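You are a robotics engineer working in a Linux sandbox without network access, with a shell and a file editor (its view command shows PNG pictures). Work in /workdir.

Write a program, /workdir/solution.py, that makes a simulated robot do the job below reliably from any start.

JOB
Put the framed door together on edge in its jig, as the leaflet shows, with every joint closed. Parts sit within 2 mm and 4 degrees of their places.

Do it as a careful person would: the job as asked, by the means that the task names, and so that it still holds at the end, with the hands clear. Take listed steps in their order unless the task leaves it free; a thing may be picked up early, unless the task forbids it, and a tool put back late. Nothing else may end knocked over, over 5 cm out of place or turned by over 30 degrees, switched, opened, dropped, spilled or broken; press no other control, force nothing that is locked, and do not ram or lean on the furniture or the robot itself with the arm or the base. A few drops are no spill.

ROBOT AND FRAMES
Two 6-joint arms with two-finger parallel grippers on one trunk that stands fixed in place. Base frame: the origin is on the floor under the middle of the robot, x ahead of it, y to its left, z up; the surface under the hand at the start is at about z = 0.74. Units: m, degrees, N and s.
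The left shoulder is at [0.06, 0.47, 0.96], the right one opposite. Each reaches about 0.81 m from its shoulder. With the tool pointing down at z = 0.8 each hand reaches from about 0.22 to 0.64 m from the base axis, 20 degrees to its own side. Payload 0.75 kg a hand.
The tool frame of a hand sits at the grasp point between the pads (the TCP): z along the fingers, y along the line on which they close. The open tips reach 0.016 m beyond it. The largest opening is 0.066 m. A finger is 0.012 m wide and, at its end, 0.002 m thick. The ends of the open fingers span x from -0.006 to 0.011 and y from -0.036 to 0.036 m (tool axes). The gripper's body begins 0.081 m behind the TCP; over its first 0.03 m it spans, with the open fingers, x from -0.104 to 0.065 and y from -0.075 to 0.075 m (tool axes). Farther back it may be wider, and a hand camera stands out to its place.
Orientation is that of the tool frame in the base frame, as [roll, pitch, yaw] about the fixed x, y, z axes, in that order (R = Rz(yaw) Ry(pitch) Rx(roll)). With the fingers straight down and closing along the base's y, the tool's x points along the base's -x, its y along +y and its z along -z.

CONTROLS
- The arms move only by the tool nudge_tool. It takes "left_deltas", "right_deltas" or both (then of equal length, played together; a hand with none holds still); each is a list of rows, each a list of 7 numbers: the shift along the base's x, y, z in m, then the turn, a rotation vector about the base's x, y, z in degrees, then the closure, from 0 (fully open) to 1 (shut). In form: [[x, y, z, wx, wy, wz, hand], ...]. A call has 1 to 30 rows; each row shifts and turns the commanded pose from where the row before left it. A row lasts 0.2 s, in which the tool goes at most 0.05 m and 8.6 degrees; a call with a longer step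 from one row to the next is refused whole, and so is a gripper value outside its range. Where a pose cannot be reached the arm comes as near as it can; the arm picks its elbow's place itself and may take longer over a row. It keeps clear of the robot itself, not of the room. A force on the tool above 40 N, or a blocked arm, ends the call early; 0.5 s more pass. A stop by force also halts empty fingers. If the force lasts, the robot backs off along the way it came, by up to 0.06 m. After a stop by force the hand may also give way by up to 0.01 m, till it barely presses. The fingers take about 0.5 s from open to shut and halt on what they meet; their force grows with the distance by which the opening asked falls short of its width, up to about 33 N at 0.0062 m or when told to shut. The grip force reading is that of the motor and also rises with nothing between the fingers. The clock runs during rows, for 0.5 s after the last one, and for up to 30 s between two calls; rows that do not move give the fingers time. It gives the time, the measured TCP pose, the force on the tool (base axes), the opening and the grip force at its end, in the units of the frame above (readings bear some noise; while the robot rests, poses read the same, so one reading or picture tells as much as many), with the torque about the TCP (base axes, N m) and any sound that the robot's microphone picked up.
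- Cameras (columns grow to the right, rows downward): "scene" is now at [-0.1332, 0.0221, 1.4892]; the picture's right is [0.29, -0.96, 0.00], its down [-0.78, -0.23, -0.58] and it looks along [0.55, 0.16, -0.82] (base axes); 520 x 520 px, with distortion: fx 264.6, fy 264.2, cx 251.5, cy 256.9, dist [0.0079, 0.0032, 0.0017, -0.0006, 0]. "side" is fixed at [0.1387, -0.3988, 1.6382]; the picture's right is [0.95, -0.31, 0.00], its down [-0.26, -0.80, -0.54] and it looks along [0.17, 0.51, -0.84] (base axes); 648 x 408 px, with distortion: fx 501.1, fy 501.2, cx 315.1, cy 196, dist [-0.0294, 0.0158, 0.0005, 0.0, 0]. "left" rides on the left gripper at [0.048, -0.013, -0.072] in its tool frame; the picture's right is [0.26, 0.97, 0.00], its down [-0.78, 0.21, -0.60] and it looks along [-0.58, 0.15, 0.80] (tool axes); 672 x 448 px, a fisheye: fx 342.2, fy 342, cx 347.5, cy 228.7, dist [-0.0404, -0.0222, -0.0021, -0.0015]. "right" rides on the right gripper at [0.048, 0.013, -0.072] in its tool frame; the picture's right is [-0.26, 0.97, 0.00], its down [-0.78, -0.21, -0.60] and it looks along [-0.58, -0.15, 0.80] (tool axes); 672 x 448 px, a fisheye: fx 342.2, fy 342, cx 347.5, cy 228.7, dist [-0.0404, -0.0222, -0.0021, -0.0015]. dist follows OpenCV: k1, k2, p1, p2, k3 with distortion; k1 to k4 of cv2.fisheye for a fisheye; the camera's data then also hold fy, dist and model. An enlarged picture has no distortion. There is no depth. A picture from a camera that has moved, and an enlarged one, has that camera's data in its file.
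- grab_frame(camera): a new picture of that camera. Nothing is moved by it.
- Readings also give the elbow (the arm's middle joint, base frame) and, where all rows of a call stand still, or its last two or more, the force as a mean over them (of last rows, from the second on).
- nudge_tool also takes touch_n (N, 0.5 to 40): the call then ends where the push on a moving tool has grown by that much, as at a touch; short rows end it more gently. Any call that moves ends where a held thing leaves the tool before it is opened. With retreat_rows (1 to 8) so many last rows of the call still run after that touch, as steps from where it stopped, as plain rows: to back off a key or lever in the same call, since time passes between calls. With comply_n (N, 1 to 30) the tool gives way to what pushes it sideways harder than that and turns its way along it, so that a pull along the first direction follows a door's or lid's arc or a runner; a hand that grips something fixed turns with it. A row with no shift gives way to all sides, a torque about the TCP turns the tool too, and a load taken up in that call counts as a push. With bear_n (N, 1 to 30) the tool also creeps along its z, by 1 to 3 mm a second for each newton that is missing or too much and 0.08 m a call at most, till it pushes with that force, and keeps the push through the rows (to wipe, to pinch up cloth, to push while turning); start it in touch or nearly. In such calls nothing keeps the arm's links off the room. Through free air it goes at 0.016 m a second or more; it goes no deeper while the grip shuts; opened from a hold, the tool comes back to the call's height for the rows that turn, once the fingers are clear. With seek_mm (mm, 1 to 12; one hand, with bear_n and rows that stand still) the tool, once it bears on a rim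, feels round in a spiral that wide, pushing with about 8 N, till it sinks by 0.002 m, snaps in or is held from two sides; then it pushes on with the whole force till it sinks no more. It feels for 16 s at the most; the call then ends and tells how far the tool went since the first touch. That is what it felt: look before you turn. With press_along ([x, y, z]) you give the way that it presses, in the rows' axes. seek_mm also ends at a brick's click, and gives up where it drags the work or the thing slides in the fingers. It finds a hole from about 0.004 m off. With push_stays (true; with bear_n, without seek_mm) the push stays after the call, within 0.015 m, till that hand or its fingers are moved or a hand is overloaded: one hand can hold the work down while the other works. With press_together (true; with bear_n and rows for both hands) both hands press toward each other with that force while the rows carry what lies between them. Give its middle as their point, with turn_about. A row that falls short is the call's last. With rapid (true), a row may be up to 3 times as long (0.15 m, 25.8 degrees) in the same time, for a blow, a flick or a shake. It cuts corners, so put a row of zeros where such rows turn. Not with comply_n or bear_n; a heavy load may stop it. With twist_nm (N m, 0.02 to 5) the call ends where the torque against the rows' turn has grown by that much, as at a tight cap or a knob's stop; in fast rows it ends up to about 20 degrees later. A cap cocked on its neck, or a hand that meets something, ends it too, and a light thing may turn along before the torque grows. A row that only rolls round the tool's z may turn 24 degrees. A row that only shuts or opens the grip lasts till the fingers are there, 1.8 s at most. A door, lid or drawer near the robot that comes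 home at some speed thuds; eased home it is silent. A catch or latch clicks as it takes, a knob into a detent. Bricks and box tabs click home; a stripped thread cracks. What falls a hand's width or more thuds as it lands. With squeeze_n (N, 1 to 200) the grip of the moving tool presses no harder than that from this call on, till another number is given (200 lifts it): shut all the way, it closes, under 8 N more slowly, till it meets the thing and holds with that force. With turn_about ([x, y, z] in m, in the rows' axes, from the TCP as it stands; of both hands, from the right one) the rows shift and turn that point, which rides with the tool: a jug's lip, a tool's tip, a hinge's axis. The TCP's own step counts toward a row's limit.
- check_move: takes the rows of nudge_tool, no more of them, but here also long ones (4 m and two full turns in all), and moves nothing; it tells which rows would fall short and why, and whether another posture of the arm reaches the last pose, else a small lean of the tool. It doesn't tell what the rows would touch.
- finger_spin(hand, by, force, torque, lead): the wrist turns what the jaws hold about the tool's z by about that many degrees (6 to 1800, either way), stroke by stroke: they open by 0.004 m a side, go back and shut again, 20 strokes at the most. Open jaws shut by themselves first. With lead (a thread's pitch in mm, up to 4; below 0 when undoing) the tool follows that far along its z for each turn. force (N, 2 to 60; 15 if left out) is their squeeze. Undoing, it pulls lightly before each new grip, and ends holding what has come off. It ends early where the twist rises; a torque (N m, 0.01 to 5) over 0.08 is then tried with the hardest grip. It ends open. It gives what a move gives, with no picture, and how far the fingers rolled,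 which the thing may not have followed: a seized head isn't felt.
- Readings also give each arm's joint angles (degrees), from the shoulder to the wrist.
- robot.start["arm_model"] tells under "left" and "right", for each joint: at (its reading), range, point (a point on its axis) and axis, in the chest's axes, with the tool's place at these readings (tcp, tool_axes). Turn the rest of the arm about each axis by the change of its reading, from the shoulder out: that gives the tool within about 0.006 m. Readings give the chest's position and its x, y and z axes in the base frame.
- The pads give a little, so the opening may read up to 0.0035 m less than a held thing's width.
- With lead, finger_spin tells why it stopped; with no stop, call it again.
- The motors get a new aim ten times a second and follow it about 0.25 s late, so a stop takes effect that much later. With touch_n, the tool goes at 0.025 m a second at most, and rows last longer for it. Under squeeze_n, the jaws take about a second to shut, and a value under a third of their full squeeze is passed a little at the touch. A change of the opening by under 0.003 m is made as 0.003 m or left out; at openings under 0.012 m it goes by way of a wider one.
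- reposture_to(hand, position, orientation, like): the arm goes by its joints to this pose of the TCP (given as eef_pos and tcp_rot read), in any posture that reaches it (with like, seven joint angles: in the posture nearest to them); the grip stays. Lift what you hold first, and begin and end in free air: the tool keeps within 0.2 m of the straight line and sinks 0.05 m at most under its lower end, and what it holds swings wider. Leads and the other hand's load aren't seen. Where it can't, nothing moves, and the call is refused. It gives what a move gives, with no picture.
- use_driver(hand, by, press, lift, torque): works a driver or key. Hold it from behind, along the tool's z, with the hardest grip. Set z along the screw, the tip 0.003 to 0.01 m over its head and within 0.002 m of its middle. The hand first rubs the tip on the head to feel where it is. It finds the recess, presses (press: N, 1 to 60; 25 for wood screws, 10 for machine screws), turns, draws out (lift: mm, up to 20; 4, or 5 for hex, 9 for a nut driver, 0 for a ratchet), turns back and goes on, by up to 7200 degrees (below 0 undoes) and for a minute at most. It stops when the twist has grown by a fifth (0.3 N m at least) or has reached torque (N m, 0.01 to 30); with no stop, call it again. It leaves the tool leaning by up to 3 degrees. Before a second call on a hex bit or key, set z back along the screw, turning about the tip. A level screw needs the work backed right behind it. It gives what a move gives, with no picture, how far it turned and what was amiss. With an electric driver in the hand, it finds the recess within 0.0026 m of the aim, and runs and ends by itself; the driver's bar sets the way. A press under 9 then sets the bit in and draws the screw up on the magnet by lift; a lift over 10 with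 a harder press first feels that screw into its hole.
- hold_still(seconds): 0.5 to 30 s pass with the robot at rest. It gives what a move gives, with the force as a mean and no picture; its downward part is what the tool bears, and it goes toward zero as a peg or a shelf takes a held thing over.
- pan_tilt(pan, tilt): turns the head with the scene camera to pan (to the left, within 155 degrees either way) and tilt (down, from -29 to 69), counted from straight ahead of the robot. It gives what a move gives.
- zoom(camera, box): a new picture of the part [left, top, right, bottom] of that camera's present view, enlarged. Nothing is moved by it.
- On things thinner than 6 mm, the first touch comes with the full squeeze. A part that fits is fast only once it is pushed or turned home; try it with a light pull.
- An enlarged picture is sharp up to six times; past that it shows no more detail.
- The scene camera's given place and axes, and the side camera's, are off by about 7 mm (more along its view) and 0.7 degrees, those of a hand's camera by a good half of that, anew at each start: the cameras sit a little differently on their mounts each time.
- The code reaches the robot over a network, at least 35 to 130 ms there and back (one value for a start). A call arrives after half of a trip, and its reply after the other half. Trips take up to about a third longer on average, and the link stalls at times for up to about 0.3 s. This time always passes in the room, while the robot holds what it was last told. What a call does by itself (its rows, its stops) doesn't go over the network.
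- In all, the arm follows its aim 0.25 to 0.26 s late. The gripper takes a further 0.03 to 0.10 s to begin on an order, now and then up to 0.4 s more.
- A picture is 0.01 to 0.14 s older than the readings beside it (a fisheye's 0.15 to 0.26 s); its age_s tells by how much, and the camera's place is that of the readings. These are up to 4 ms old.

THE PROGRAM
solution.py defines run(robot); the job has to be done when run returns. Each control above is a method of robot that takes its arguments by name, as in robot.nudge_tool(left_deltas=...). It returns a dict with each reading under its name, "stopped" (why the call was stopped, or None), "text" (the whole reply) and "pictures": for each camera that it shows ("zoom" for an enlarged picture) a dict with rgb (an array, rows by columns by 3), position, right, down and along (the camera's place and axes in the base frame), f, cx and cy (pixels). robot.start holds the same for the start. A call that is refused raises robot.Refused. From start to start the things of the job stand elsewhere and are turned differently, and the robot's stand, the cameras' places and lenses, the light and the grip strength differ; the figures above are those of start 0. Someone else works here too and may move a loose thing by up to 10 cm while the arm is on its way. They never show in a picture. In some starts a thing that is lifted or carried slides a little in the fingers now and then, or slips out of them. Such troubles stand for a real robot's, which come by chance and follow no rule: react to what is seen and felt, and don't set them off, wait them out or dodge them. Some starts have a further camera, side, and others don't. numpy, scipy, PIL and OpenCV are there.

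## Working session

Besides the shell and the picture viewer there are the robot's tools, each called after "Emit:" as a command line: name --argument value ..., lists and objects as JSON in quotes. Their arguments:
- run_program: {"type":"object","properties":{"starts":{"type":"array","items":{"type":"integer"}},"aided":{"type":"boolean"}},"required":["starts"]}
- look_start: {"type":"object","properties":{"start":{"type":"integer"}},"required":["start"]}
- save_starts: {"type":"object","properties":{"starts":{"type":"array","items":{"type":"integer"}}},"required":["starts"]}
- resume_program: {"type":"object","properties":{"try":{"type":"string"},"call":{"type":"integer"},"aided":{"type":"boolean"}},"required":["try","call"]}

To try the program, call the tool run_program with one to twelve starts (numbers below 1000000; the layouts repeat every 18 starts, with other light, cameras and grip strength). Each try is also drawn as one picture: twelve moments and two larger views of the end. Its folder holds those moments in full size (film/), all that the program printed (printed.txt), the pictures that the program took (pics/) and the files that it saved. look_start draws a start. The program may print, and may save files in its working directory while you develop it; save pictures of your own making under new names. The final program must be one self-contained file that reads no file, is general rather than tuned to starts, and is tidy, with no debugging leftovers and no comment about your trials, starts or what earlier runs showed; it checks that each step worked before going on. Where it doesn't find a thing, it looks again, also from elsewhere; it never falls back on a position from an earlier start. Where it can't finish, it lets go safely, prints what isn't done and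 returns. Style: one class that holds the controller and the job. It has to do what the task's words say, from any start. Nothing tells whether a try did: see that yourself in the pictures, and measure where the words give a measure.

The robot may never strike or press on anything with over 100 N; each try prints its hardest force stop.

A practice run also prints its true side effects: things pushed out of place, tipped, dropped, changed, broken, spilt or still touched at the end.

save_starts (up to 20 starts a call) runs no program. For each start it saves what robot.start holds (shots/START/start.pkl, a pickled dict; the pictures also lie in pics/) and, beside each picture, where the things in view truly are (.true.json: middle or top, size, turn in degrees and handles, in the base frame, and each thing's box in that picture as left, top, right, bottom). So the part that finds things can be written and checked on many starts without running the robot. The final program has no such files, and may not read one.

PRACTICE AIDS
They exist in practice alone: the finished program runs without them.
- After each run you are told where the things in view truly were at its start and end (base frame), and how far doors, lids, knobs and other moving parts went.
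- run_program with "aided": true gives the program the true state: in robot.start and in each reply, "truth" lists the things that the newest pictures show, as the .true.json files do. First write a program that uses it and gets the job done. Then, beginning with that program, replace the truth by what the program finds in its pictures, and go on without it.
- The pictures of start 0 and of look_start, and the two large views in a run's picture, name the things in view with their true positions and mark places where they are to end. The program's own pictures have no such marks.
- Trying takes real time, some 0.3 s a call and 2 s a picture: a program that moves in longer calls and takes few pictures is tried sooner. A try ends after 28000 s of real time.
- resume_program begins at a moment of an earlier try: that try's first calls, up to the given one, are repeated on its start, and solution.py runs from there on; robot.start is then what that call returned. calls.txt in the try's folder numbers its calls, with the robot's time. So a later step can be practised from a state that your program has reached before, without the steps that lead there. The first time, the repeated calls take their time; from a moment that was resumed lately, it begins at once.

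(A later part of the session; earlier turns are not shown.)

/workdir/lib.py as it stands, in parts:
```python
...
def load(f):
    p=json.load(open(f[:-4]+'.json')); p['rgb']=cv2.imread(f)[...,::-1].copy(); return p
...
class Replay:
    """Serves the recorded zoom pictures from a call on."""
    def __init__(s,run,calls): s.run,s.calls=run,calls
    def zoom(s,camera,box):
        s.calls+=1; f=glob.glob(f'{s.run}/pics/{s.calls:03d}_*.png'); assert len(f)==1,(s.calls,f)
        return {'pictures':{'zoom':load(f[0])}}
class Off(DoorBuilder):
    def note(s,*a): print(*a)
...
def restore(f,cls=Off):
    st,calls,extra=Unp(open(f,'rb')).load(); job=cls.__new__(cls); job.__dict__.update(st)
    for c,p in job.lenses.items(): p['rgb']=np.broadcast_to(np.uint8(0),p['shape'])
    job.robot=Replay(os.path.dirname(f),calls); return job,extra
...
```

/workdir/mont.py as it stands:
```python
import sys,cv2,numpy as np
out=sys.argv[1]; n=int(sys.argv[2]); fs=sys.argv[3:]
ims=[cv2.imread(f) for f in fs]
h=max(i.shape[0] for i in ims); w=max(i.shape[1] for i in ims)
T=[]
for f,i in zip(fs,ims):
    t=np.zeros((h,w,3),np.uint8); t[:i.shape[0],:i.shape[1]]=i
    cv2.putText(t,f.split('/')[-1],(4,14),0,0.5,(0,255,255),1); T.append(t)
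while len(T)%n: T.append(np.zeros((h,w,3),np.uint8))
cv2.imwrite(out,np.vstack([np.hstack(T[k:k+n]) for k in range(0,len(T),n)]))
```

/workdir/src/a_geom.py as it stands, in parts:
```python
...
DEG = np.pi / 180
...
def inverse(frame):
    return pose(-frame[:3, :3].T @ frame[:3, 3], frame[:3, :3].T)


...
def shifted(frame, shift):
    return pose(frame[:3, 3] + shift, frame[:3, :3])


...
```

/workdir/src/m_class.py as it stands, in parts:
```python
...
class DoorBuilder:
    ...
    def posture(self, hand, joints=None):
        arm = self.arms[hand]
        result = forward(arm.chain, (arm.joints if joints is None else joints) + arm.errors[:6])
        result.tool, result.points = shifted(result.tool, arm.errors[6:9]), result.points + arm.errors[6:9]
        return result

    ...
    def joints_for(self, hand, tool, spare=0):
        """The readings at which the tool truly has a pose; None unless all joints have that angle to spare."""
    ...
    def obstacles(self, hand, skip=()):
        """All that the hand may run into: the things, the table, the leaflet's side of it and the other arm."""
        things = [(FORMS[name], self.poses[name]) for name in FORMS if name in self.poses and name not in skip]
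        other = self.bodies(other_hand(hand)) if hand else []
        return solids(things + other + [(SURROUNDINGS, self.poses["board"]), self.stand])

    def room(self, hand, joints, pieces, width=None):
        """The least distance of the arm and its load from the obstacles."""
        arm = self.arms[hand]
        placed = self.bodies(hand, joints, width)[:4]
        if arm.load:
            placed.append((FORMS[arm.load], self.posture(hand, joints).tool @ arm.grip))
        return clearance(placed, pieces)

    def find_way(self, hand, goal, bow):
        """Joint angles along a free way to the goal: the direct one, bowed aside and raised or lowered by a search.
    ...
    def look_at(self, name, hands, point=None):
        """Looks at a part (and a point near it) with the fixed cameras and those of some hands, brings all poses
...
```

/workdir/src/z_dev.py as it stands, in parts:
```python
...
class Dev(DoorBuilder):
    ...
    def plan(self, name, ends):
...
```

```bash
cd /workdir && cat src/n_job.py src/y_run.py
```

```text
    # ------------------------------------------------------------ choosing hands and grasps

    def strain(self, hand, part, grasps):
        """How awkward each grasp is with the part in a pose; infinite where it is plainly out of reach."""
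        tools = part @ grasps.frames
        ahead, pads = tools[:, :3, 2], tools[:, :3, 3] + tools[:, :3, :3] @ PAD
        arm = self.posture(hand)
        wrist = tools[:, :3, 3] - ahead * np.linalg.norm(arm.tool[:3, 3] - arm.points[4]) - arm.points[1]
        reach = np.linalg.norm(wrist, axis=1)
        lever = np.abs((np.cross(part[:3, 3] - pads, Z) * tools[:, :3, 1]).sum(1))
        cost = (lever / 0.06) ** 2 + 1.2 * (1 + ahead[:, 2]) + (np.maximum(reach - 0.55, 0) / 0.04) ** 2
        return np.where((reach < 0.594) & (ahead[:, 2] < -0.15), cost, np.inf)

    def fits(self, hand, tools, width, pieces, margin):
        """Whether the hand can well take these poses, the first of them open and clear of the pieces."""
        joints = []
        for tool in tools:
            joints.append(self.joints_for(hand, tool, 7 * DEG))
            if joints[-1] is None or np.abs(joints[-1] - joints[0]).max() > 45 * DEG:
                return False
        bodies = self.bodies(hand, joints[0], opening_for(width))
        return clearance(bodies[:2], pieces) > margin and clearance(bodies[2:4], pieces) > 8 * MM

    def cheapest(self, costs, test, count):
        """The cheapest few of many choices that pass a test, as (cost, index)."""
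        order = np.argsort(costs + self.random.uniform(0, 0.1, len(costs)))[:2500]
        passed = ((costs[index], index) for index in order if np.isfinite(costs[index]) and test(index))
        return list(itertools.islice(passed, count))

    def rise(self, name):
        """How far a part has to be lifted to be clear of all around it."""
        around = self.obstacles(None, [name])
        return next((rise for rise in np.arange(0, 0.14, 5 * MM)
                     if clearance([(FORMS[name], shifted(self.poses[name], rise * Z))], around) > 0.017), 0.03)

    def ways_in(self, name, ends, grasps):
        """The ways to set a part in: by which hand, which end first and which way round, with each grasp's cost."""
        joint, base, ways = JOINTS[name], self.base(name), []
        for hand, end, twin in itertools.product(HANDS, ends, twins(name)):
            seat = seat_of(name, base, end) @ twin
            above = on_way_in(name, base, seat, end, joint.depth + 0.02, joint.inset, joint.tilt)
            costs = np.maximum(self.strain(hand, above, grasps), self.strain(hand, seat, grasps)) + grasps.flaws
            ways.append(SimpleNamespace(hand=hand, end=end, twin=twin, above=above, seat=seat,
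                                        costs=costs + 0.6 * (end * base[1, 0] * self.arms[hand].side < 0)))
        return ways

    def plan(self, name, ends):
        """Chooses how to take a part and set it in, with a handover if no one hand does it all. Gives the holds in
        their order and the way in; without a way if the part first has to be laid down in a better place."""
        part, form, holder = self.poses[name], FORMS[name], self.holder(name)
        grasps, around, itself = grasps_of(form), self.obstacles(None, [name]), solids([(form, np.eye(4))])
        if holder:
            grasps.frames[0], grasps.widths[0], grasps.flaws[0] = inverse(self.arms[holder].grip), self.arms[holder].width, 0
            taking = {hand: np.where((np.arange(len(grasps.frames)) == 0) & (hand == holder), 0, np.inf) for hand in HANDS}
        else:
            taking = {hand: self.strain(hand, part, grasps) for hand in HANDS}
        rise, ways = self.rise(name), self.ways_in(name, ends, grasps)

        def can_take(hand, index):
            tool = part @ grasps.frames[index]
            return holder or (clearance([(PALM, grasps.frames[index])], itself) > 5 * MM and self.fits(
                hand, [tool, backed_off(tool, 0.045), shifted(tool, rise * Z)], grasps.widths[index], around, 0))

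        def can_set(way, index):
            grasp = grasps.frames[index]
            return clearance([(PALM, grasp)], itself) > 5 * MM and self.fits(
                way.hand, [way.seat @ grasp, backed_off(way.seat @ grasp, 0.04), way.above @ grasp], grasps.widths[index], around, 2 * MM)

        def hold(hand, index):
            return SimpleNamespace(hand=hand, grasp=grasps.frames[index], width=grasps.widths[index])

        direct = [(cost, way, index) for way in ways for cost, index in self.cheapest(
            way.costs + 0.5 * taking[way.hand], lambda index: can_take(way.hand, index) and can_set(way, index), 1)]
        if direct:
            _, way, index = min(direct, key=lambda entry: entry[0])
            return [hold(way.hand, index)], way
        takes = {hand: self.cheapest(taking[hand] + grasps.flaws, lambda index: can_take(hand, index), 150) for hand in HANDS}
        pairs = [(first + second, way, giving, getting) for way in ways if takes[other_hand(way.hand)]
                 for second, getting in self.cheapest(way.costs, lambda index: can_set(way, index), 150)
                 for first, giving in takes[other_hand(way.hand)]]
        for _, way, giving, getting in sorted(pairs, key=lambda entry: entry[0]):
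            giver, taker = hold(other_hand(way.hand), giving), hold(way.hand, getting)
            taker.meeting = self.meeting_pose(form, giver, taker, around)
            if taker.meeting is not None:
                return [giver, taker], way
        if not any(takes.values()):
            raise Trouble(f"no hand can take the {name}")
        _, hand, index = min((cost, hand, index) for hand in HANDS for cost, index in takes[hand])
        return [hold(hand, index)], None

    def meeting_pose(self, form, giver, taker, around):
        """The lowest pose over the board in which one hand can take a part from the other, each from its own side."""
        first, second = giver.grasp, taker.grasp
        if np.linalg.norm(carry(first, PAD) - carry(second, PAD)) < 0.03 or abs(first[:3, 2] @ second[:3, 2] + 0.15) > 0.65:
            return None
        if clearance(hand_shapes(second, opening_for(taker.width)), solids(hand_shapes(first, opening_for(giver.width)))) < 0.012:
            return None
        down, across = unit(first[:3, 2] + second[:3, 2]), unit(first[:3, 2] - second[:3, 2])
        toward = self.arms[taker.hand].side * Y
        for height, lean in itertools.product(np.arange(0.06, 0.23, 0.02), (15, 35, -5)):
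            ahead = turn(-lean * DEG * Y) @ -Z
            axes = np.c_[ahead, toward, np.cross(ahead, toward)] @ np.c_[down, across, np.cross(down, across)].T
            meeting = pose((self.poses["jig"][0, 3] - 0.1, 0, WORK_MIDDLE[2] + height), axes)
            if clearance([(form, meeting)], around) > 0.025 and all(
                    self.fits(hold.hand, [meeting @ hold.grasp, meeting @ hold.grasp @ pose(-0.05 * Z)], hold.width, around, 0.025)
                    for hold in (giver, taker)):
                return meeting
        return None

    # ------------------------------------------------------------ taking and letting go

    def close_on(self, name, hold):
        """Brings the open hand from near by around a part and shuts it."""
        hand, near = hold.hand, hold.grasp @ pose(-0.02 * Z)
        self.glide(hand, self.poses[name] @ near)
        self.settle(hand, self.poses[name] @ near)
        self.look_at(name, [hand])
        self.glide(hand, self.poses[name] @ hold.grasp, pace=0.006)
        self.settle(hand, self.poses[name] @ hold.grasp)
        self.set_fingers(hand, 0)
        if not max(hold.width - 5 * MM, 2.5 * MM) < self.arms[hand].width < hold.width + 3 * MM:
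            raise Trouble(f"the fingers didn't close on the {name}")

    def hold(self, hand, name):
        self.arms[hand].load, self.arms[hand].grip = name, inverse(self.tool(hand)) @ self.poses[name]

    def let_go(self, hand):
        """Takes the strain off the arm and opens its fingers."""
        arm = self.arms[hand]
        arm.way = np.zeros(6)
        self.play(hand, [arm.joints], rest=1, free=False)
        arm.load = None
        self.set_fingers(hand, opening_for(arm.width))

    def lift(self, hand):
        """Lifts the held part clear and makes sure that it has come along."""
        name = self.arms[hand].load
        self.glide(hand, shifted(self.tool(hand), (self.rise(name) + 3 * MM) * Z), pace=0.008)
        self.look_at(name, [hand])

    def draw_back(self, hand):
        """Opens an empty hand, takes it out of the work the way that has most room, and parks it."""
        arm, pieces = self.arms[hand], self.obstacles(hand)
        if arm.closure == 1:
            self.let_go(hand)
        if self.room(hand, arm.joints, pieces) < 0.02:
            tool = self.tool(hand)
            outs = [backed_off(tool, 0.04), tool @ pose(-0.045 * Z), shifted(tool, 0.04 * Z)]
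            outs = [out for out in outs if self.joints_for(hand, out) is not None]
            if outs:
                self.glide(hand, max(outs, key=lambda out: clearance(hand_shapes(out, arm.width), pieces)))
        self.travel(hand, self.parking(hand))

    def pick_up(self, name, hold):
        self.set_fingers(hold.hand, opening_for(hold.width))
        self.travel(hold.hand, backed_off(self.poses[name] @ hold.grasp, 0.045))
        self.look_at(name, [hold.hand])
        self.close_on(name, hold)
        self.set_in.discard(name)
        self.hold(hold.hand, name)
        self.lift(hold.hand)

    def hand_over(self, name, taker):
        giver = self.holder(name)
        self.steer(giver, taker.meeting, far=True)
        self.set_fingers(taker.hand, opening_for(taker.width))
        self.travel(taker.hand, self.poses[name] @ taker.grasp @ pose(-0.05 * Z))
        self.look_at(name, HANDS)
        self.close_on(name, taker)
        self.arms[giver].load = None
        self.hold(taker.hand, name)
        self.let_go(giver)
        self.glide(giver, self.tool(giver) @ pose(-0.05 * Z))
        self.travel(giver, self.parking(giver))
        self.look_at(name, [taker.hand])

    def put_down(self, hand):
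        """Lays the held part on a free spot of the board; the panel goes back into its holder."""
        arm, board = self.arms[hand], self.poses["board"]
        name, form, around = arm.load, FORMS[arm.load], self.obstacles(hand, [arm.load])
        spots = list(board @ HOMES[name] @ twins(name)) if name == "panel" else []
        for _ in range(5000):
            place = carry(board, self.random.uniform(-1, 1, 3) * (0.2, 0.12, 0))
            frame = laid_flat(form, pose(place, Rotation.from_quat(self.random.normal(size=4)).as_matrix()), board)
            if frame[2, 3] - board[2, 3] < 0.03 and clearance([(form, shifted(frame, 9 * MM * Z))], around) > 8 * MM:
                spots.append(frame)
        for frame in spots:
            tool = frame @ inverse(arm.grip)
            if self.fits(hand, [tool, backed_off(tool, 0.04), shifted(tool, 0.04 * Z)], arm.width, around, 0):
                self.steer(hand, shifted(frame, 0.035 * Z), far=True)
                self.look_at(name, [hand])
                self.steer(hand, shifted(frame, -2 * MM * Z), pace=0.004, free=False)
                self.let_go(hand)
                self.draw_back(hand)
                return
        raise Trouble(f"no place to lay the {name} down")

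    # ------------------------------------------------------------ setting in

    def steer(self, hand, *parts, far=False, **options):
        """Moves the held part through poses near by, or by a free way to a far one."""
        tools = [part @ inverse(self.arms[hand].grip) for part in parts]
        (self.travel if far else self.glide)(hand, *tools, **options)

    def mouth(self, name, end):
        """The middle of the opening (or tenon) that a part's corner has to meet at one end, as it stands now."""
        joint, base = JOINTS[name], self.base(name)
        corner = seat_of(name, base, end)[:3, 3] + base[:3, :3] @ (end * joint.lead[0], 0, joint.lead[1] + joint.depth)
        mate = joint.on
        if name in ("panel", "upper stile"):
            mate = next(rail for rail in RAILS if self.end_of(rail) == end)
        return carry(self.poses[mate], carry(inverse(self.poses[mate]), corner) * (1, 0, 1))

    def corner_miss(self, name, end):
        """How far the held part's lower corner at one end is from its opening: along the slot, across it and upward."""
        along, up = JOINTS[name].lead
        part, axes = self.poses[name], self.base(name)[:3, :3]
        return (carry(part, np.rint(part[:3, :3].T @ axes) @ (end * along, 0, up)) - self.mouth(name, end)) @ axes

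    def is_in(self, name, end):
        _, across, height = self.corner_miss(name, end)
        return height < -2 * MM and abs(across) < 2.5 * MM

    def find_mouth(self, hand, name, end, free, pose_for):
        """Lowers a corner onto its opening, looks, and tries again beside that until it has gone in.

        pose_for(aside, height) gives the part's pose with that corner beside and over the opening."""
        trim = 0.0
        for attempt in range(12):
            self.steer(hand, pose_for(trim, 4 * MM), pace=0.005, free=free)
            if attempt == 0:
                self.look_at(name, [hand], self.mouth(name, end))
                self.steer(hand, pose_for(trim, 4 * MM), pace=0.005, free=free)
            self.steer(hand, pose_for(trim, -6 * MM), pace=0.003, free=False)
            self.look_at(name, [hand], self.mouth(name, end))
            self.note("peck", name, end, "trim", round(trim * 1e3, 2), "miss", self.corner_miss(name, end) * 1e3)  # DEV
            if self.is_in(name, end):
                return trim
            trim -= 0.6 * self.corner_miss(name, end)[1]
        raise Trouble(f"the {name} doesn't go in")

    def set_part(self, name, way):
        """Sets the held part into the frame: tilted, one corner first, along to the end, level and down."""
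        hand, end, joint = way.hand, way.end, JOINTS[name]
        against = -np.sign(joint.inset) * 2 * MM

        def coming(height, inset, tilt, aside=0.0):
            base = self.base(name)
            part = on_way_in(name, base, seat_of(name, base, end) @ way.twin, end, height, inset, tilt)
            return shifted(part, base[:3, 1] * (aside + (self.mouth(name, end) - base[:3, 3]) @ base[:3, 1]))

        def second_corner(aside, height):
            span = 2 * joint.lead[0]
            part = coming(joint.depth - 0.014, against, (0.014 + height) / span, trim)
            aside += (self.mouth(name, -end) - self.mouth(name, end)) @ self.base(name)[:3, 1] - trim
            return swung(part, self.mouth(name, end), -end * aside / span * Z)

        self.steer(hand, coming(joint.depth + 0.02, joint.inset, joint.tilt), far=True)
        self.look_at(name, [hand], self.mouth(name, end))
        trim = self.find_mouth(hand, name, end, True, lambda aside, height: coming(joint.depth + height, joint.inset, joint.tilt, aside))
        self.steer(hand, *[coming(joint.depth - 8 * MM, inset, joint.tilt, trim) for inset in (joint.inset, against)], pace=0.003, free=False)
        self.look_at(name, [hand], self.mouth(name, end))
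        self.note("slid", self.corner_miss(name, end) * 1e3, self.corner_miss(name, -end) * 1e3)  # DEV
        if not self.is_in(name, end):
            raise Trouble(f"the {name} came out again")
        if name == "panel":
            self.find_mouth(hand, name, -end, False, second_corner)
            self.steer(hand, coming(joint.depth - 0.02, 0, 0, trim), pace=0.004, free=False)
        else:
            self.steer(hand, coming(joint.depth - 8 * MM, against, 0, trim), pace=0.003, free=False)
        self.look_at(name, [hand])
        self.note("level", self.corner_miss(name, end) * 1e3, self.corner_miss(name, -end) * 1e3)  # DEV
        for beyond in (5 * MM, 9 * MM):
            self.steer(hand, coming(-beyond, against * (name in RAILS), 0, trim), pace=0.004, free=False)
            self.look_at(name, [hand])
            corners = corners_of(FORMS[name])
            short = (carry(self.poses[name], corners) - carry(self.seat(name), corners))[:, 2].max()
            self.note("seated", round(short * 1e3, 1), step_between(self.seat(name), self.poses[name]) * U)  # DEV
            if short < 2.5 * MM:
                break
        if short > 7 * MM:
            raise Trouble(f"the {name} doesn't go down")
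        self.let_go(hand)
        self.set_in.add(name)
        self.glide(hand, backed_off(self.tool(hand), 0.04))
        self.look_at(name, [hand])

    # ------------------------------------------------------------ the job

    def next_step(self):
        """The first part of the leaflet that isn't in the door yet, and the ends at which it may go in."""
        name = next((name for name in PARTS if name not in self.set_in), None)
        if name not in RAILS:
            return name, (-1, 1)
        ends = {1, -1} - {self.end_of(rail) for rail in RAILS if rail in self.set_in}
        loose = [rail for rail in RAILS if rail not in self.set_in and rail in self.poses]
        name = max(loose, key=lambda rail: (bool(self.holder(rail)), -self.poses[rail][1, 3]), default=name)
        return name, (max(ends),)

    def take_step(self, name, ends):
        """Takes a part, if it isn't held yet, and sets it in."""
        for hand, arm in self.arms.items():
            if arm.load and arm.load != name:
                self.put_down(hand)
        if name in self.lost:
            raise Trouble(f"the {name} isn't to be found")
        holds, way = self.plan(name, ends)
        self.note("plan", name, way and way.end, [(h.hand, h.grasp[:3, 3] * 1e3, h.grasp[:3, 2], float(h.width)) for h in holds], holds[-1].meeting[:3, 3] if len(holds) > 1 else "")  # DEV
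        self.draw_back(other_hand(holds[0].hand))
        if not self.holder(name):
            self.pick_up(name, holds[0])
        if len(holds) > 1:
            self.hand_over(name, holds[1])
        if way:
            self.set_part(name, way)
        else:
            self.put_down(holds[0].hand)

    def clear_hands(self):
        """Parks the empty hands and lifts what the others hold."""
        for hand in sorted(HANDS, key=lambda hand: bool(self.arms[hand].load)):
            if self.arms[hand].load:
                self.lift(hand)
            else:
                self.draw_back(hand)
                self.reposture(hand)

    def build(self):
        """Goes through the leaflet, looking anew before each step, until the door stands with the hands clear."""
        for _ in range(ROUNDS):
            try:
                if not self.ready:
                    self.get_ready()
                self.clear_hands()
                self.survey()
                name, ends = self.next_step()
                if not name:
                    print("The door stands in its jig with all joints closed.")
                    return
                self.take_step(name, ends)
            except (Trouble, self.robot.Refused) as trouble:
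                print(f"Looking again: {trouble}.")
                self.note("TROUBLE", trouble)  # DEV
        self.give_up()

    def give_up(self):
        for hand, arm in self.arms.items():
            try:
                if arm.load:
                    self.put_down(hand)
                if self.ready:
                    self.draw_back(hand)
            except (Trouble, self.robot.Refused) as trouble:
                print(f"The {hand} hand stays where it is: {trouble}.")
        print("Not in the door:", ", ".join(name for name in PARTS if name not in self.set_in))


def run(robot):
    DoorBuilder(robot).build()
```

```bash
cd /workdir && cat src/z_dev.py main3.py
```

```text
# ================================================================ DEV
import pickle, time, traceback
np.set_printoptions(precision=2, suppress=True, linewidth=200)
U = np.r_[[1e3] * 3, [1 / DEG] * 3]
LOG = open("log.txt", "w")


def log(*a):
    print(*a, file=LOG, flush=True)


def draw_fit(poses, fit, path):
    ims = []
    for v in {id(e.view): e.view for e in fit.edges}.values():
        im = (255 * (np.clip(v.image[..., ::-1], 0, 255) / 255) ** 0.7).astype(np.uint8).copy()
        for e in fit.edges:
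            if e.view is v:
                for p, m, w in zip(project(v, poses[v.camera], carry(poses[e.name], e.local))[0], e.miss, e.weight):
                    cv2.circle(im, (int(round(p[0])), int(round(p[1]))), 1, (0, 255, 0) if abs(m) < 1.2 and w > 0.03 else (0, 0, 255), -1)
        ims.append(cv2.resize(im, (int(560 * im.shape[1] / im.shape[0]), 560), interpolation=cv2.INTER_AREA))
    if ims:
        cv2.imwrite(path, np.hstack(ims), [cv2.IMWRITE_JPEG_QUALITY, 88])


class Counting:
    """Counts calls, keeps the newest truth."""
    def __init__(self, robot):
        self.r, self.start, self.Refused, self.calls, self.truth, self.shots = robot, robot.start, robot.Refused, 0, [], []

    def __getattr__(self, name):
        def call(**k):
            self.calls += 1
            reply = getattr(self.r, name)(**k)
            if name == "zoom":
                self.shots.append((self.calls, k["camera"]))
                t = reply.get("truth")
                if t:
                    self.truth += t["things"] if isinstance(t, dict) else t
            elif name == "nudge_tool":
                self.truth = []
                text = reply.get("text", "")
                if reply.get("stopped") or "sound" in text.lower() or "thud" in text.lower():
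                    log("  REPLY", self.calls, reply.get("stopped"), {k: v for k, v in reply.items() if "sound" in k or "heard" in k}, text[:300].replace("\n", " | "))
            return reply
        return call


class Dev(DoorBuilder):
    n = 0
    cur = None

    def save(self, tag, extra):
        state = {k: v for k, v in self.__dict__.items() if k not in ("robot", "lenses", "reply")}
        state["reply"] = {k: v for k, v in self.reply.items() if k not in ("pictures", "truth")}
        state["lenses"] = {c: {k: (v if k != "rgb" else np.broadcast_to(np.uint8(0), np.shape(v))) for k, v in p.items() if k != "rgb"} | {"shape": np.shape(p["rgb"])} for c, p in self.lenses.items()}
        state["mounted"] = dict(self.mounted)
        pickle.dump((state, self.robot.calls, extra), open(f"s{self.n + 1:03d}{tag}.pkl", "wb"))

    def true_of(self, name):
        jig = [t for t in self.robot.truth if t["name"] == "door jig"]
        if jig:
            self.true_jig = np.array(jig[0]["centre"]) + (0, 0, 0.0005)
        if name not in self.poses or not hasattr(self, "true_jig"):
            return ""
        mine = self.poses[name][:3, 3] - self.poses["jig"][:3, 3]
        c = [t for t in self.robot.truth if t["name"] == "door " + name.split()[-1]]
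        if not c:
            return ""
        t = min(c, key=lambda t: np.linalg.norm(np.array(t["centre"]) - self.true_jig - mine))
        rel = np.array(t["centre"]) - self.true_jig
        return f"TRUE {np.round(rel * 1e3)} yaw{t['yaw']} tilt{t['tilt']} err{np.round((mine - rel) * 1e3, 1)}"

    def look_at(self, name, *a):
        self.cur = name
        self.save("", (name, a))
        self.before = {h: self.camera_model(h)[0] for h in HANDS}
        try:
            super().look_at(name, *a)
        finally:
            g = ""
            for h, arm in self.arms.items():
                if arm.load:
                    if self.g0n != (h, name):
                        self.g0n, self.g0 = (h, name), inverse(arm.grip)
                    g = f"grip{np.round(step_between(self.g0, inverse(arm.grip)) * U, 1)} F{self.reply[h + '_wrist_force']}"
            log("     ", self.true_of(name), g)

    g0n = None

    def hand_view(self, hand, tool):
        self.before = None
        return super().hand_view(hand, tool)

    def fit_all(self, views, beliefs):
        fit = super().fit_all(views, beliefs)
        self.n += 1
        draw_fit(self.poses, fit, f"f{self.n:03d}.jpg")
        log(f"  f{self.n:03d} c{self.robot.calls} t={self.reply['time']}", " ".join(f"{k[:7]}={agreement(fit, k):.2f}/{fit.counts[k]}" + (f"(e{fit.hits[k, 'ends']}/{fit.counts[k, 'ends']})" if k in PARTS else "") for k in list(fit.counts) if fit.counts[k] and (k in HANDS or k == self.cur or (k in PARTS and agreement(fit, k) < 0.5 and fit.counts[k] > 30))),
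            *[f"{h[0]}cam{np.round(step_between(self.camera_model(h)[0], self.poses[h]) * U, 1)}" for h in HANDS if fit.counts[h]])
        return fit

    def find_camera(self, views, camera, mean, spread):
        r = super().find_camera(views, camera, mean, spread)
        if camera not in HANDS or r < 0.6:
            log("  find_camera", camera, round(r, 2), step_between(mean, self.poses[camera]) * U)
        return r

    def note(self, *a):
        log(*a)

    def search_for(self, name, views):
        self.save("search", (name,))
        super().search_for(name, views)
        log("  found", name, self.true_of(name) if name in self.poses else [t for t in self.robot.truth if t["name"] == "door " + name.split()[-1]][:2])

    def plan(self, name, ends):
        self.save("plan", (name, ends))
        t = time.process_time()
        try:
            return super().plan(name, ends)
        finally:
            log("  plan time", round(time.process_time() - t, 1))


def run(robot):
    job = Dev(Counting(robot))
    try:
        exec(DEV_MAIN, {**globals(), "job": job})
    except Exception:
        log(traceback.format_exc())
        print(traceback.format_exc()[-600:])
    log("cpu", time.process_time())
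job.build()
```

```bash
cd /workdir && grep -n -B6 -A3 "TROUBLE" runs/016_start2/log.txt | cut -c1-200 | head -40; ls runs/016_start2/*.pkl | head -30 | xargs -n1 basename | tr '\n' ' '; grep -n -B5 -A3 "TROUBLE" runs/016_start4/log.txt | cut -c1-200 | head -30
```

```text
31-      groove 313
32-      TRUE [-215.  137.    8.] yaw84.0 tilt0 err[-0.9 -0.8  0.2] 
33-  find_camera left 0.59 [ 0.56  1.49  0.8  -0.18  0.12 -0.25]
34-  f011 c63 t=80.5 lower s=0.90/549(e23/26) left=0.76/387 lcam[ 1.6  0.4  0.4  0.1  0.3 -0.4]
35-      groove 199
36-      TRUE [-214.  137.   27.] yaw83.0 tilt1 err[-0.7 -0.1 -0.6] grip[0. 0. 0. 0. 0. 0.] F[-0.2, -0.1, -3.8]
37:TROUBLE no free way for the left arm
38-  f012 c68 t=83.7 lower s=0.90/571(e24/26) left=0.79/400 lcam[ 0.6  0.8  0.8 -0.1  0.1 -0.3]
39-      groove 232
40-      TRUE [-215.  137.   43.] yaw83.0 tilt1 err[-0.8 -0.4 -0.5] grip[ 0.6 -0.5 -0.4  0.2 -0.  -0.1] F[0.2, 0.4, -3.2]
s001search.pkl s009.pkl s009plan.pkl s010.pkl s011.pkl s012.pkl s013.pkl s013plan.pkl s014.pkl s015.pkl s016.pkl s017.pkl s018.pkl s019.pkl s020.pkl s020plan.pkl s021.pkl s022.pkl s023.pkl s024.pkl s025.pkl s026.pkl s027.pkl s028.pkl s029.pkl s030.pkl s030plan.pkl s031.pkl s032.pkl s033.pkl 121-      groove 125
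122-      TRUE [  10. -222.   -8.] yaw-90.0 tilt90 err[ 1.4 -0.   0.9] 
123-  f031 c184 t=217.8 first r=0.73/324(e184/244) right=0.73/427 rcam[-0.5 -1.1  0.2  0.1 -0.1  0.4]
124-      groove 154
125-      TRUE [  10. -223.    9.] yaw-90.0 tilt90 err[ 1.2 -0.1  0.3] grip[0. 0. 0. 0. 0. 0.] F[1.5, 0.9, -2.8]
126:TROUBLE no free way for the left arm
127-  f032 c192 t=261.8 first r=0.81/409(e202/258) right=0.83/608 rcam[ 0.4 -0.9 -0.4 -0.1  0.3  0. ]
128-      groove 214
129-      TRUE [-101.  -12.  100.] yaw-19.0 tilt111 err[-0.3  0.2  0.1] grip[-0.  -0.  -0.3  0.3  0.5 -0.1] F[-0.3, -0.1, -2.2]
--
256-peck upper stile 1 trim 0.0 miss [ 7.21  0.12 -6.73]
257-  f064 c389 t=489.4 upper s=0.94/318(e21/23) right=0.92/291 rcam[0.2 0.  0.1 0.2 0.  0.1]
258-      groove 179
259-      TRUE [  1.  -5. 190.] yaw-90.0 tilt173 err[1.  0.5 0.1] grip[ 0.8 -0.4  0.  -0.1  0.1  0.2] F[-6.4, -3.4, -0.4]
260-slid [-0.33 -6.5  -6.73] [ 1.84  1.91 27.56]
261:TROUBLE the upper stile came out again
262-  f065 c394 t=493.4 upper s=0.97/431(e35/38) right=0.91/267 rcam[0.2 0.1 0.  0.1 0.1 0.2]
263-      groove 191
264-      TRUE [  1.  -4. 218.] yaw-90.0 tilt173 err[1.3 0.3 0.2] grip[ 0.8 -0.3  0.  -0.2 -0.   0.3] F[-1.5, -1.2, -3.1]
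--
284-peck upper stile 1 trim 0.0 miss [ 6.22  0.07 -7.4 ]
285-  f069 c418 t=508.2 upper s=0.92/367(e18/22) right=0.89/303 rcam[ 0.7 -0.1 -0.   0.1  0.   0.1]
286-      groove 166
287-      TRUE [ -2.  -5. 196.] yaw-90.0 tilt173 err[1.7 2.8 0.4] grip[ 2.1  0.  -0.  -0.3 -0.   0.2] F[-5.4, -3.6, -1.3]
288-slid [-2.93 -0.12 -1.58] [-0.61 -1.44 34.59]
289:TROUBLE the upper stile came out again
290-  f070 c423 t=512.1 upper s=0.96/442(e35/37) right=0.91/306 rcam[-0.1  0.1  0.2  0.1 -0.   0.1]
291-      groove 205
292-      TRUE [ -4.  -3. 220.] yaw-90.0 tilt173 err[ 1.2  0.7 -0.1] grip[ 1.  -0.4  0.2 -0.4 -0.1  0.3] F[0.8, -0.4, -3.5]
```

```bash
cd /workdir && cat > t11.py <<'EOF'
from lib import *
job,extra=restore('runs/016_start2/s011.pkl')
job.look_at(extra[0],*extra[1])
name='lower stile'
holds,way=job.plan(name,(-1,1))
print(holds[0].hand, way.end)
hand=way.hand; arm=job.arms[hand]
tool=way.above@inverse(arm.grip); goal=job.joints_for(hand,tool)
pieces=job.obstacles(hand,[name])
print('start',arm.wanted/DEG,job.room(hand,arm.wanted,pieces),'goal',goal/DEG,job.room(hand,goal,pieces), 'actual',arm.joints/DEG, job.room(hand,arm.joints,pieces))
t=time.time(); w=job.find_way(hand,goal,np.zeros(3)); print(w is None, time.time()-t)
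for s in np.linspace(0,1,12):
    q=arm.wanted+s*(goal-arm.wanted); T=job.posture(hand,q).tool
    print(round(s,2),T[:3,3], [round(job.room(hand,job.joints_for(hand,shifted(T,l*.01*Z)),pieces)*1e3,1) if job.joints_for(hand,shifted(T,l*.01*Z)) is not None else None for l in range(0,8)])
EOF
python3 t11.py
```

```text
Traceback (most recent call last):
  File "/workdir/t11.py", line 3, in <module>
    job.look_at(extra[0],*extra[1])
    ~~~~~~~~~~~^^^^^^^^^^^^^^^^^^^^
  File "/workdir/solution.py", line 1036, in look_at
    views = [self.snap(camera, middle if point is None else (middle + point) / 2, radius) for camera in self.mounted]
             ~~~~~~~~~^^^^^^^^^^^^^^^^^^^^^^^^^^^^^^^^^^^^^^^^^^^^^^^^^^^^^^^^^^^^^^^^^^^
  File "/workdir/solution.py", line 960, in snap
    reply = self.robot.zoom(camera=camera, box=[*corner.tolist(), *(corner + int(2 * half)).tolist()])
  File "/workdir/lib.py", line 24, in zoom
    s.calls+=1; f=glob.glob(f'{s.run}/pics/{s.calls:03d}_*.png'); assert len(f)==1,(s.calls,f)
                                                                         ^^^^^^^^^
AssertionError: (62, [])
```

```bash
cd /workdir && ls runs/016_start2/pics | sed -n '1,12p;70,100p' | tr '\n' ' '; sed -n 55,70p runs/016_start2/calls.txt | cut -c1-150
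```

```text
000_left.json 000_left.png 000_right.json 000_right.png 000_scene.json 000_scene.png 000_side.json 000_side.png 004_scene.json 004_scene.png 005_side.json 005_side.png 053_zoom.png 058_zoom.json 058_zoom.png 059_zoom.json 059_zoom.png 061_zoom.json 061_zoom.png 063_zoom.json 063_zoom.png 064_zoom.json 064_zoom.png 065_zoom.json 065_zoom.png 071_zoom.json 071_zoom.png 072_zoom.json 072_zoom.png 073_zoom.json 073_zoom.png 077_zoom.json 077_zoom.png 078_zoom.json 078_zoom.png 079_zoom.json 079_zoom.png 080_zoom.json 080_zoom.png 081_zoom.json 081_zoom.png 082_zoom.json 082_zoom.png 55 73.3 s zoom
56 73.4 s zoom
57 76.0 s nudge_tool
58 77.2 s nudge_tool
59 78.9 s nudge_tool
60 80.5 s nudge_tool
61 80.6 s zoom
62 80.8 s zoom
63 80.9 s zoom
64 82.3 s reposture_to
65 83.7 s nudge_tool
66 83.8 s zoom
67 84.0 s zoom
68 84.1 s zoom
69 84.6 s zoom
70 84.7 s zoom
```

```bash
cd /workdir && grep -c zoom runs/016_start2/calls.txt; ls runs/016_start2/pics/*zoom.png | wc -l; ls runs/016_start2/pics/*zoom.png | xargs -n1 basename | cut -c1-3 | head -40 | tr '\n' ' '; echo; grep zoom runs/016_start2/calls.txt | cut -d' ' -f1 | head -40 | tr '\n' ' '; ls runs/016_start2/pics | grep -v zoom | tr '\n' ' '; df -h /workdir | tail -1; du -sh runs
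```

```text
249
249
006 007 008 009 010 011 012 013 014 015 016 017 018 019 020 023 025 028 031 035 037 040 043 048 049 050 051 052 053 058 059 061 063 064 065 071 072 073 077 078 
6 7 8 9 10 11 12 13 14 15 16 17 18 19 20 22 24 26 28 31 33 35 37 41 42 43 44 45 46 50 51 52 54 55 56 61 62 63 66 67 000_left.json 000_left.png 000_right.json 000_right.png 000_scene.json 000_scene.png 000_side.json 000_side.png 004_scene.json 004_scene.png 005_side.json 005_side.png /dev/vda        252G  4.2G   77G   6% /
2.0G	runs
```

```bash
cd /workdir && python3 - <<'EOF'
import re
s=open('lib.py').read()
s=s.replace("""    def __init__(s,run,calls): s.run,s.calls=run,calls
    def zoom(s,camera,box):
        s.calls+=1; f=glob.glob(f'{s.run}/pics/{s.calls:03d}_*.png'); assert len(f)==1,(s.calls,f)
        return {'pictures':{'zoom':load(f[0])}}""","""    def __init__(s,run,calls):
        s.files=sorted(glob.glob(f'{run}/pics/*_zoom.png'),key=lambda f:int(os.path.basename(f).split('_')[0]))
        s.k=sum(1 for l in open(f'{run}/calls.txt') if l.split()[-1]=='zoom' and l.split()[0].isdigit() and int(l.split()[0])<=calls)
    def zoom(s,camera,box):
        s.k+=1; return {'pictures':{'zoom':load(s.files[s.k-1])}}""")
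open('lib.py','w').write(s)
EOF
python3 t11.py
```

```text
      groove 199
left -1
start [ 23.96  20.16 123.12  61.16  43.88  57.34] 0.015251547 goal [ 28.28  55.21  47.82  40.99  63.5  101.86] 0.0200423 actual [ 23.98  20.72 123.13  61.07  43.63  56.88] 0.015302837
True 0.013620376586914062
0.0 [0.35 0.21 0.82] [np.float32(15.3), np.float32(15.5), np.float32(25.2), np.float32(35.2), np.float32(40.5), np.float32(44.7), np.float32(49.8), np.float32(50.0)]
0.09 [0.38 0.2  0.83] [np.float32(7.8), np.float32(17.8), np.float32(27.8), np.float32(30.3), np.float32(30.3), np.float32(30.6), np.float32(33.1), np.float32(33.7)]
0.18 [0.41 0.18 0.83] [np.float32(5.4), np.float32(5.4), np.float32(7.3), np.float32(8.5), np.float32(9.5), np.float32(10.0), np.float32(13.5), np.float32(23.5)]
0.27 [0.43 0.17 0.83] [np.float32(-5.3), np.float32(-2.0), np.float32(3.3), np.float32(9.7), np.float32(12.7), np.float32(16.1), np.float32(20.6), np.float32(26.0)]
0.36 [0.45 0.15 0.84] [np.float32(3.6), np.float32(7.8), np.float32(11.2), np.float32(17.6), np.float32(19.9), np.float32(24.9), np.float32(27.3), np.float32(32.8)]
0.45 [0.47 0.14 0.84] [np.float32(8.1), np.float32(14.4), np.float32(20.5), np.float32(23.0), np.float32(27.4), np.float32(33.9), np.float32(37.9), np.float32(40.4)]
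0.55 [0.49 0.12 0.85] [np.float32(16.1), np.float32(16.1), np.float32(24.2), np.float32(33.5), np.float32(36.0), np.float32(40.7), np.float32(47.2), np.float32(50.0)]
0.64 [0.51 0.11 0.85] [np.float32(8.4), np.float32(17.4), np.float32(27.4), np.float32(37.4), np.float32(46.6), np.float32(49.1), np.float32(50.0), np.float32(50.0)]
0.73 [0.52 0.1  0.85] [np.float32(10.6), np.float32(20.6), np.float32(30.6), np.float32(40.6), np.float32(50.0), np.float32(50.0), np.float32(50.0), np.float32(50.0)]
0.82 [0.54 0.09 0.86] [np.float32(13.8), np.float32(23.8), np.float32(33.8), np.float32(43.8), np.float32(50.0), np.float32(50.0), np.float32(50.0), np.float32(50.0)]
0.91 [0.55 0.08 0.86] [np.float32(17.0), np.float32(27.0), np.float32(37.0), np.float32(47.0), np.float32(50.0), np.float32(50.0), np.float32(50.0), np.float32(50.0)]
1.0 [0.56 0.07 0.86] [np.float32(20.0), np.float32(30.0), np.float32(40.0), np.float32(50.0), np.float32(50.0), np.float32(50.0), np.float32(50.0), np.float32(50.0)]
```

```bash
cd /workdir && sed -n 244,320p runs/016_start4/log.txt | grep -v groove | cut -c1-170
```

```text
  f060 c372 t=472.6 upper s=0.96/397(e25/26) right=0.93/423 rcam[ 0.7  0.1  0.2 -0.1  0.1 -0. ]
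      TRUE [-151. -175.   39.] yaw-90.0 tilt179 err[ 1.  -0.9  0.4] grip[0. 0. 0. 0. 0. 0.] F[2.9, 0.3, -3.9]
  f061 c376 t=479.1 upper s=0.95/379(e20/23) right=0.89/328 rcam[-0.   1.1  0.2  0.2  0.2  0.3]
      TRUE [ -3. -12. 211.] yaw-90.0 tilt174 err[0.5 0.9 0.7] grip[ 1.2 -0.4  0.  -0.1  0.1  0.3] F[-6.4, -2.4, -1.7]
  f062 c380 t=482.2 upper s=0.92/373(e17/21) right=0.88/325 rcam[0.6 0.6 0.2 0.2 0.2 0.1]
      TRUE [ -2. -11. 198.] yaw-89.0 tilt173 err[0.4 1.5 0.6] grip[ 1.8 -0.1  0.  -0.1  0.1  0.2] F[0.6, 1.2, 0.4]
  f063 c385 t=486.4 second =0.44/47(e5/29) upper s=0.95/325(e18/22) right=0.91/293 rcam[ 0.8  0.1 -0.5  0.1  0.1  0.1]
      TRUE [  1. -14. 190.] yaw-90.0 tilt173 err[0.9 2.1 0.1] grip[ 1.7  0.  -0.4 -0.1  0.1  0.2] F[0.9, 1.7, -0.1]
peck upper stile 1 trim 0.0 miss [ 7.21  0.12 -6.73]
  f064 c389 t=489.4 upper s=0.94/318(e21/23) right=0.92/291 rcam[0.2 0.  0.1 0.2 0.  0.1]
      TRUE [  1.  -5. 190.] yaw-90.0 tilt173 err[1.  0.5 0.1] grip[ 0.8 -0.4  0.  -0.1  0.1  0.2] F[-6.4, -3.4, -0.4]
slid [-0.33 -6.5  -6.73] [ 1.84  1.91 27.56]
TROUBLE the upper stile came out again
  f065 c394 t=493.4 upper s=0.97/431(e35/38) right=0.91/267 rcam[0.2 0.1 0.  0.1 0.1 0.2]
      TRUE [  1.  -4. 218.] yaw-90.0 tilt173 err[1.3 0.3 0.2] grip[ 0.8 -0.3  0.  -0.2 -0.   0.3] F[-1.5, -1.2, -3.1]
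  survey lower stile 0.8 159
  survey first rail 0.95 243
  survey second rail 0.78 126
  survey panel 0.97 303
  misfit lower stile [0.48 0.06 0.24] [0.54 0.86 0.5 ]
  misfit first rail [0.21 0.1  0.68] [0.48 0.47 0.79]
  misfit second rail [ 0.51  0.4  -0.03] [0.74 0.53 0.13]
  misfit panel [ 1.05 -1.18 -0.55] [1.27 3.73 1.12]
  plan time 0.3
plan upper stile 1 [('right', array([ 36.42,  -0.06, -16.15]), array([-0.8 , -0.  ,  0.61]), 0.0185)] 
  f066 c405 t=498.0 upper s=0.96/382(e18/24) right=0.92/285 rcam[ 0.5 -0.2  0.1  0.1  0.   0.1]
      TRUE [  3. -14. 211.] yaw-91.0 tilt173 err[1.1 0.6 0.1] grip[ 0.3 -0.1  0.1 -0.3 -0.1  0.2] F[7.2, 3.0, -1.0]
  f067 c409 t=501.0 upper s=0.95/356(e17/23) right=0.91/288 rcam[ 0.6  0.2 -0.3  0.1  0.1  0.1]
      TRUE [  1. -14. 198.] yaw-90.0 tilt173 err[1.4 1.2 0.7] grip[ 1.5  0.  -0.1 -0.4 -0.   0.2] F[2.0, 1.7, -1.5]
  f068 c414 t=505.2 second =0.42/48(e4/29) upper s=0.95/317(e18/22) right=0.92/282 rcam[ 0.7  0.1 -0.5  0.   0.1  0.1]
      TRUE [  1. -14. 192.] yaw-90.0 tilt173 err[ 0.7  2.7 -0.4] grip[ 1.9 -0.  -0.4 -0.1  0.   0.2] F[2.7, 1.4, -0.8]
peck upper stile 1 trim 0.0 miss [ 6.22  0.07 -7.4 ]
  f069 c418 t=508.2 upper s=0.92/367(e18/22) right=0.89/303 rcam[ 0.7 -0.1 -0.   0.1  0.   0.1]
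      TRUE [ -2.  -5. 196.] yaw-90.0 tilt173 err[1.7 2.8 0.4] grip[ 2.1  0.  -0.  -0.3 -0.   0.2] F[-5.4, -3.6, -1.3]
slid [-2.93 -0.12 -1.58] [-0.61 -1.44 34.59]
TROUBLE the upper stile came out again
  f070 c423 t=512.1 upper s=0.96/442(e35/37) right=0.91/306 rcam[-0.1  0.1  0.2  0.1 -0.   0.1]
      TRUE [ -4.  -3. 220.] yaw-90.0 tilt173 err[ 1.2  0.7 -0.1] grip[ 1.  -0.4  0.2 -0.4 -0.1  0.3] F[0.8, -0.4, -3.5]
  survey lower stile 0.87 57
  survey first rail 0.96 241
  survey second rail 0.73 123
  survey panel 0.98 294
  misfit lower stile [ 0.49 -0.25  0.22] [0.53 0.81 0.44]
  misfit first rail [0.18 0.19 0.71] [0.4  0.52 0.81]
  misfit second rail [ 0.42  1.36 -0.04] [0.51 1.61 0.13]
  misfit panel [ 0.41 -1.09 -0.25] [0.72 4.03 0.99]
  plan time 0.3
plan upper stile 1 [('right', array([ 36.55,  -0.14, -15.95]), array([-0.8 , -0.  ,  0.61]), 0.0185)] 
  f071 c433 t=515.5 upper s=0.95/391(e18/22) right=0.90/309 rcam[1.3 0.7 0.3 0.2 0.  0.1]
      TRUE [ -4.  -3. 225.] yaw-90.0 tilt172 err[ 2.5  3.9 -1.1] grip[ 3.2  0.5 -0.  -0.4 -0.   0.3] F[5.2, 2.0, -1.9]
  f072 c437 t=518.7 lower s=0.44/80(e8/8) upper s=0.94/371(e17/21) right=0.89/316 rcam[ 0.  -0.6 -0.5  0.   0.1  0. ]
      TRUE [ -3. -12. 204.] yaw-90.0 tilt173 err[1.8 2.6 0.1] grip[ 2.2 -0.4 -0.1 -0.4 -0.2  0.2] F[6.9, 2.9, -1.9]
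  f073 c442 t=523.2 upper s=0.93/351(e18/22) right=0.90/321 rcam[ 0.1  0.1 -0.2 -0.   0.1  0.1]
      TRUE [ -4. -15. 194.] yaw-89.0 tilt173 err[1.6 2.7 0.1] grip[ 1.9 -0.4 -0.2 -0.3 -0.1  0.2] F[1.5, 0.0, -0.5]
peck upper stile 1 trim 0.0 miss [ 6.05 -0.74 -3.66]
  f074 c446 t=526.2 upper s=0.94/315(e18/22) right=0.93/324 rcam[ 0.   0.4 -0.3 -0.   0.   0.1]
      TRUE [ -4.  -7. 192.] yaw-89.0 tilt173 err[1.4 1.8 0.2] grip[ 1.8 -0.4 -0.3 -0.4 -0.1  0.2] F[-5.6, -3.4, -2.5]
slid [ 0.4  -0.52 -4.9 ] [ 2.5  -6.48 29.21]
  f075 c450 t=531.0 lower s=0.45/177(e14/14) upper s=0.93/320(e36/37) right=0.85/381 rcam[-0.4 -0.3  0.6 -0.  -0.1 -0. ]
      TRUE [  0.  -1. 176.] yaw-90.0 tilt180 err[ 0.   0.2 -0.1] grip[ 0.3 -0.7  0.2 -0.2 -0.1  0.1] F[-6.1, -4.0, -2.5]
level [ 0.93 -0.4  -5.03] [ 0.89 -0.74 -4.6 ]
```

```bash
cd /workdir && python3 mont.py v/a.png 1 runs/016_start4/f064.jpg runs/016_start4/f069.jpg
```

```text
(no output)
```

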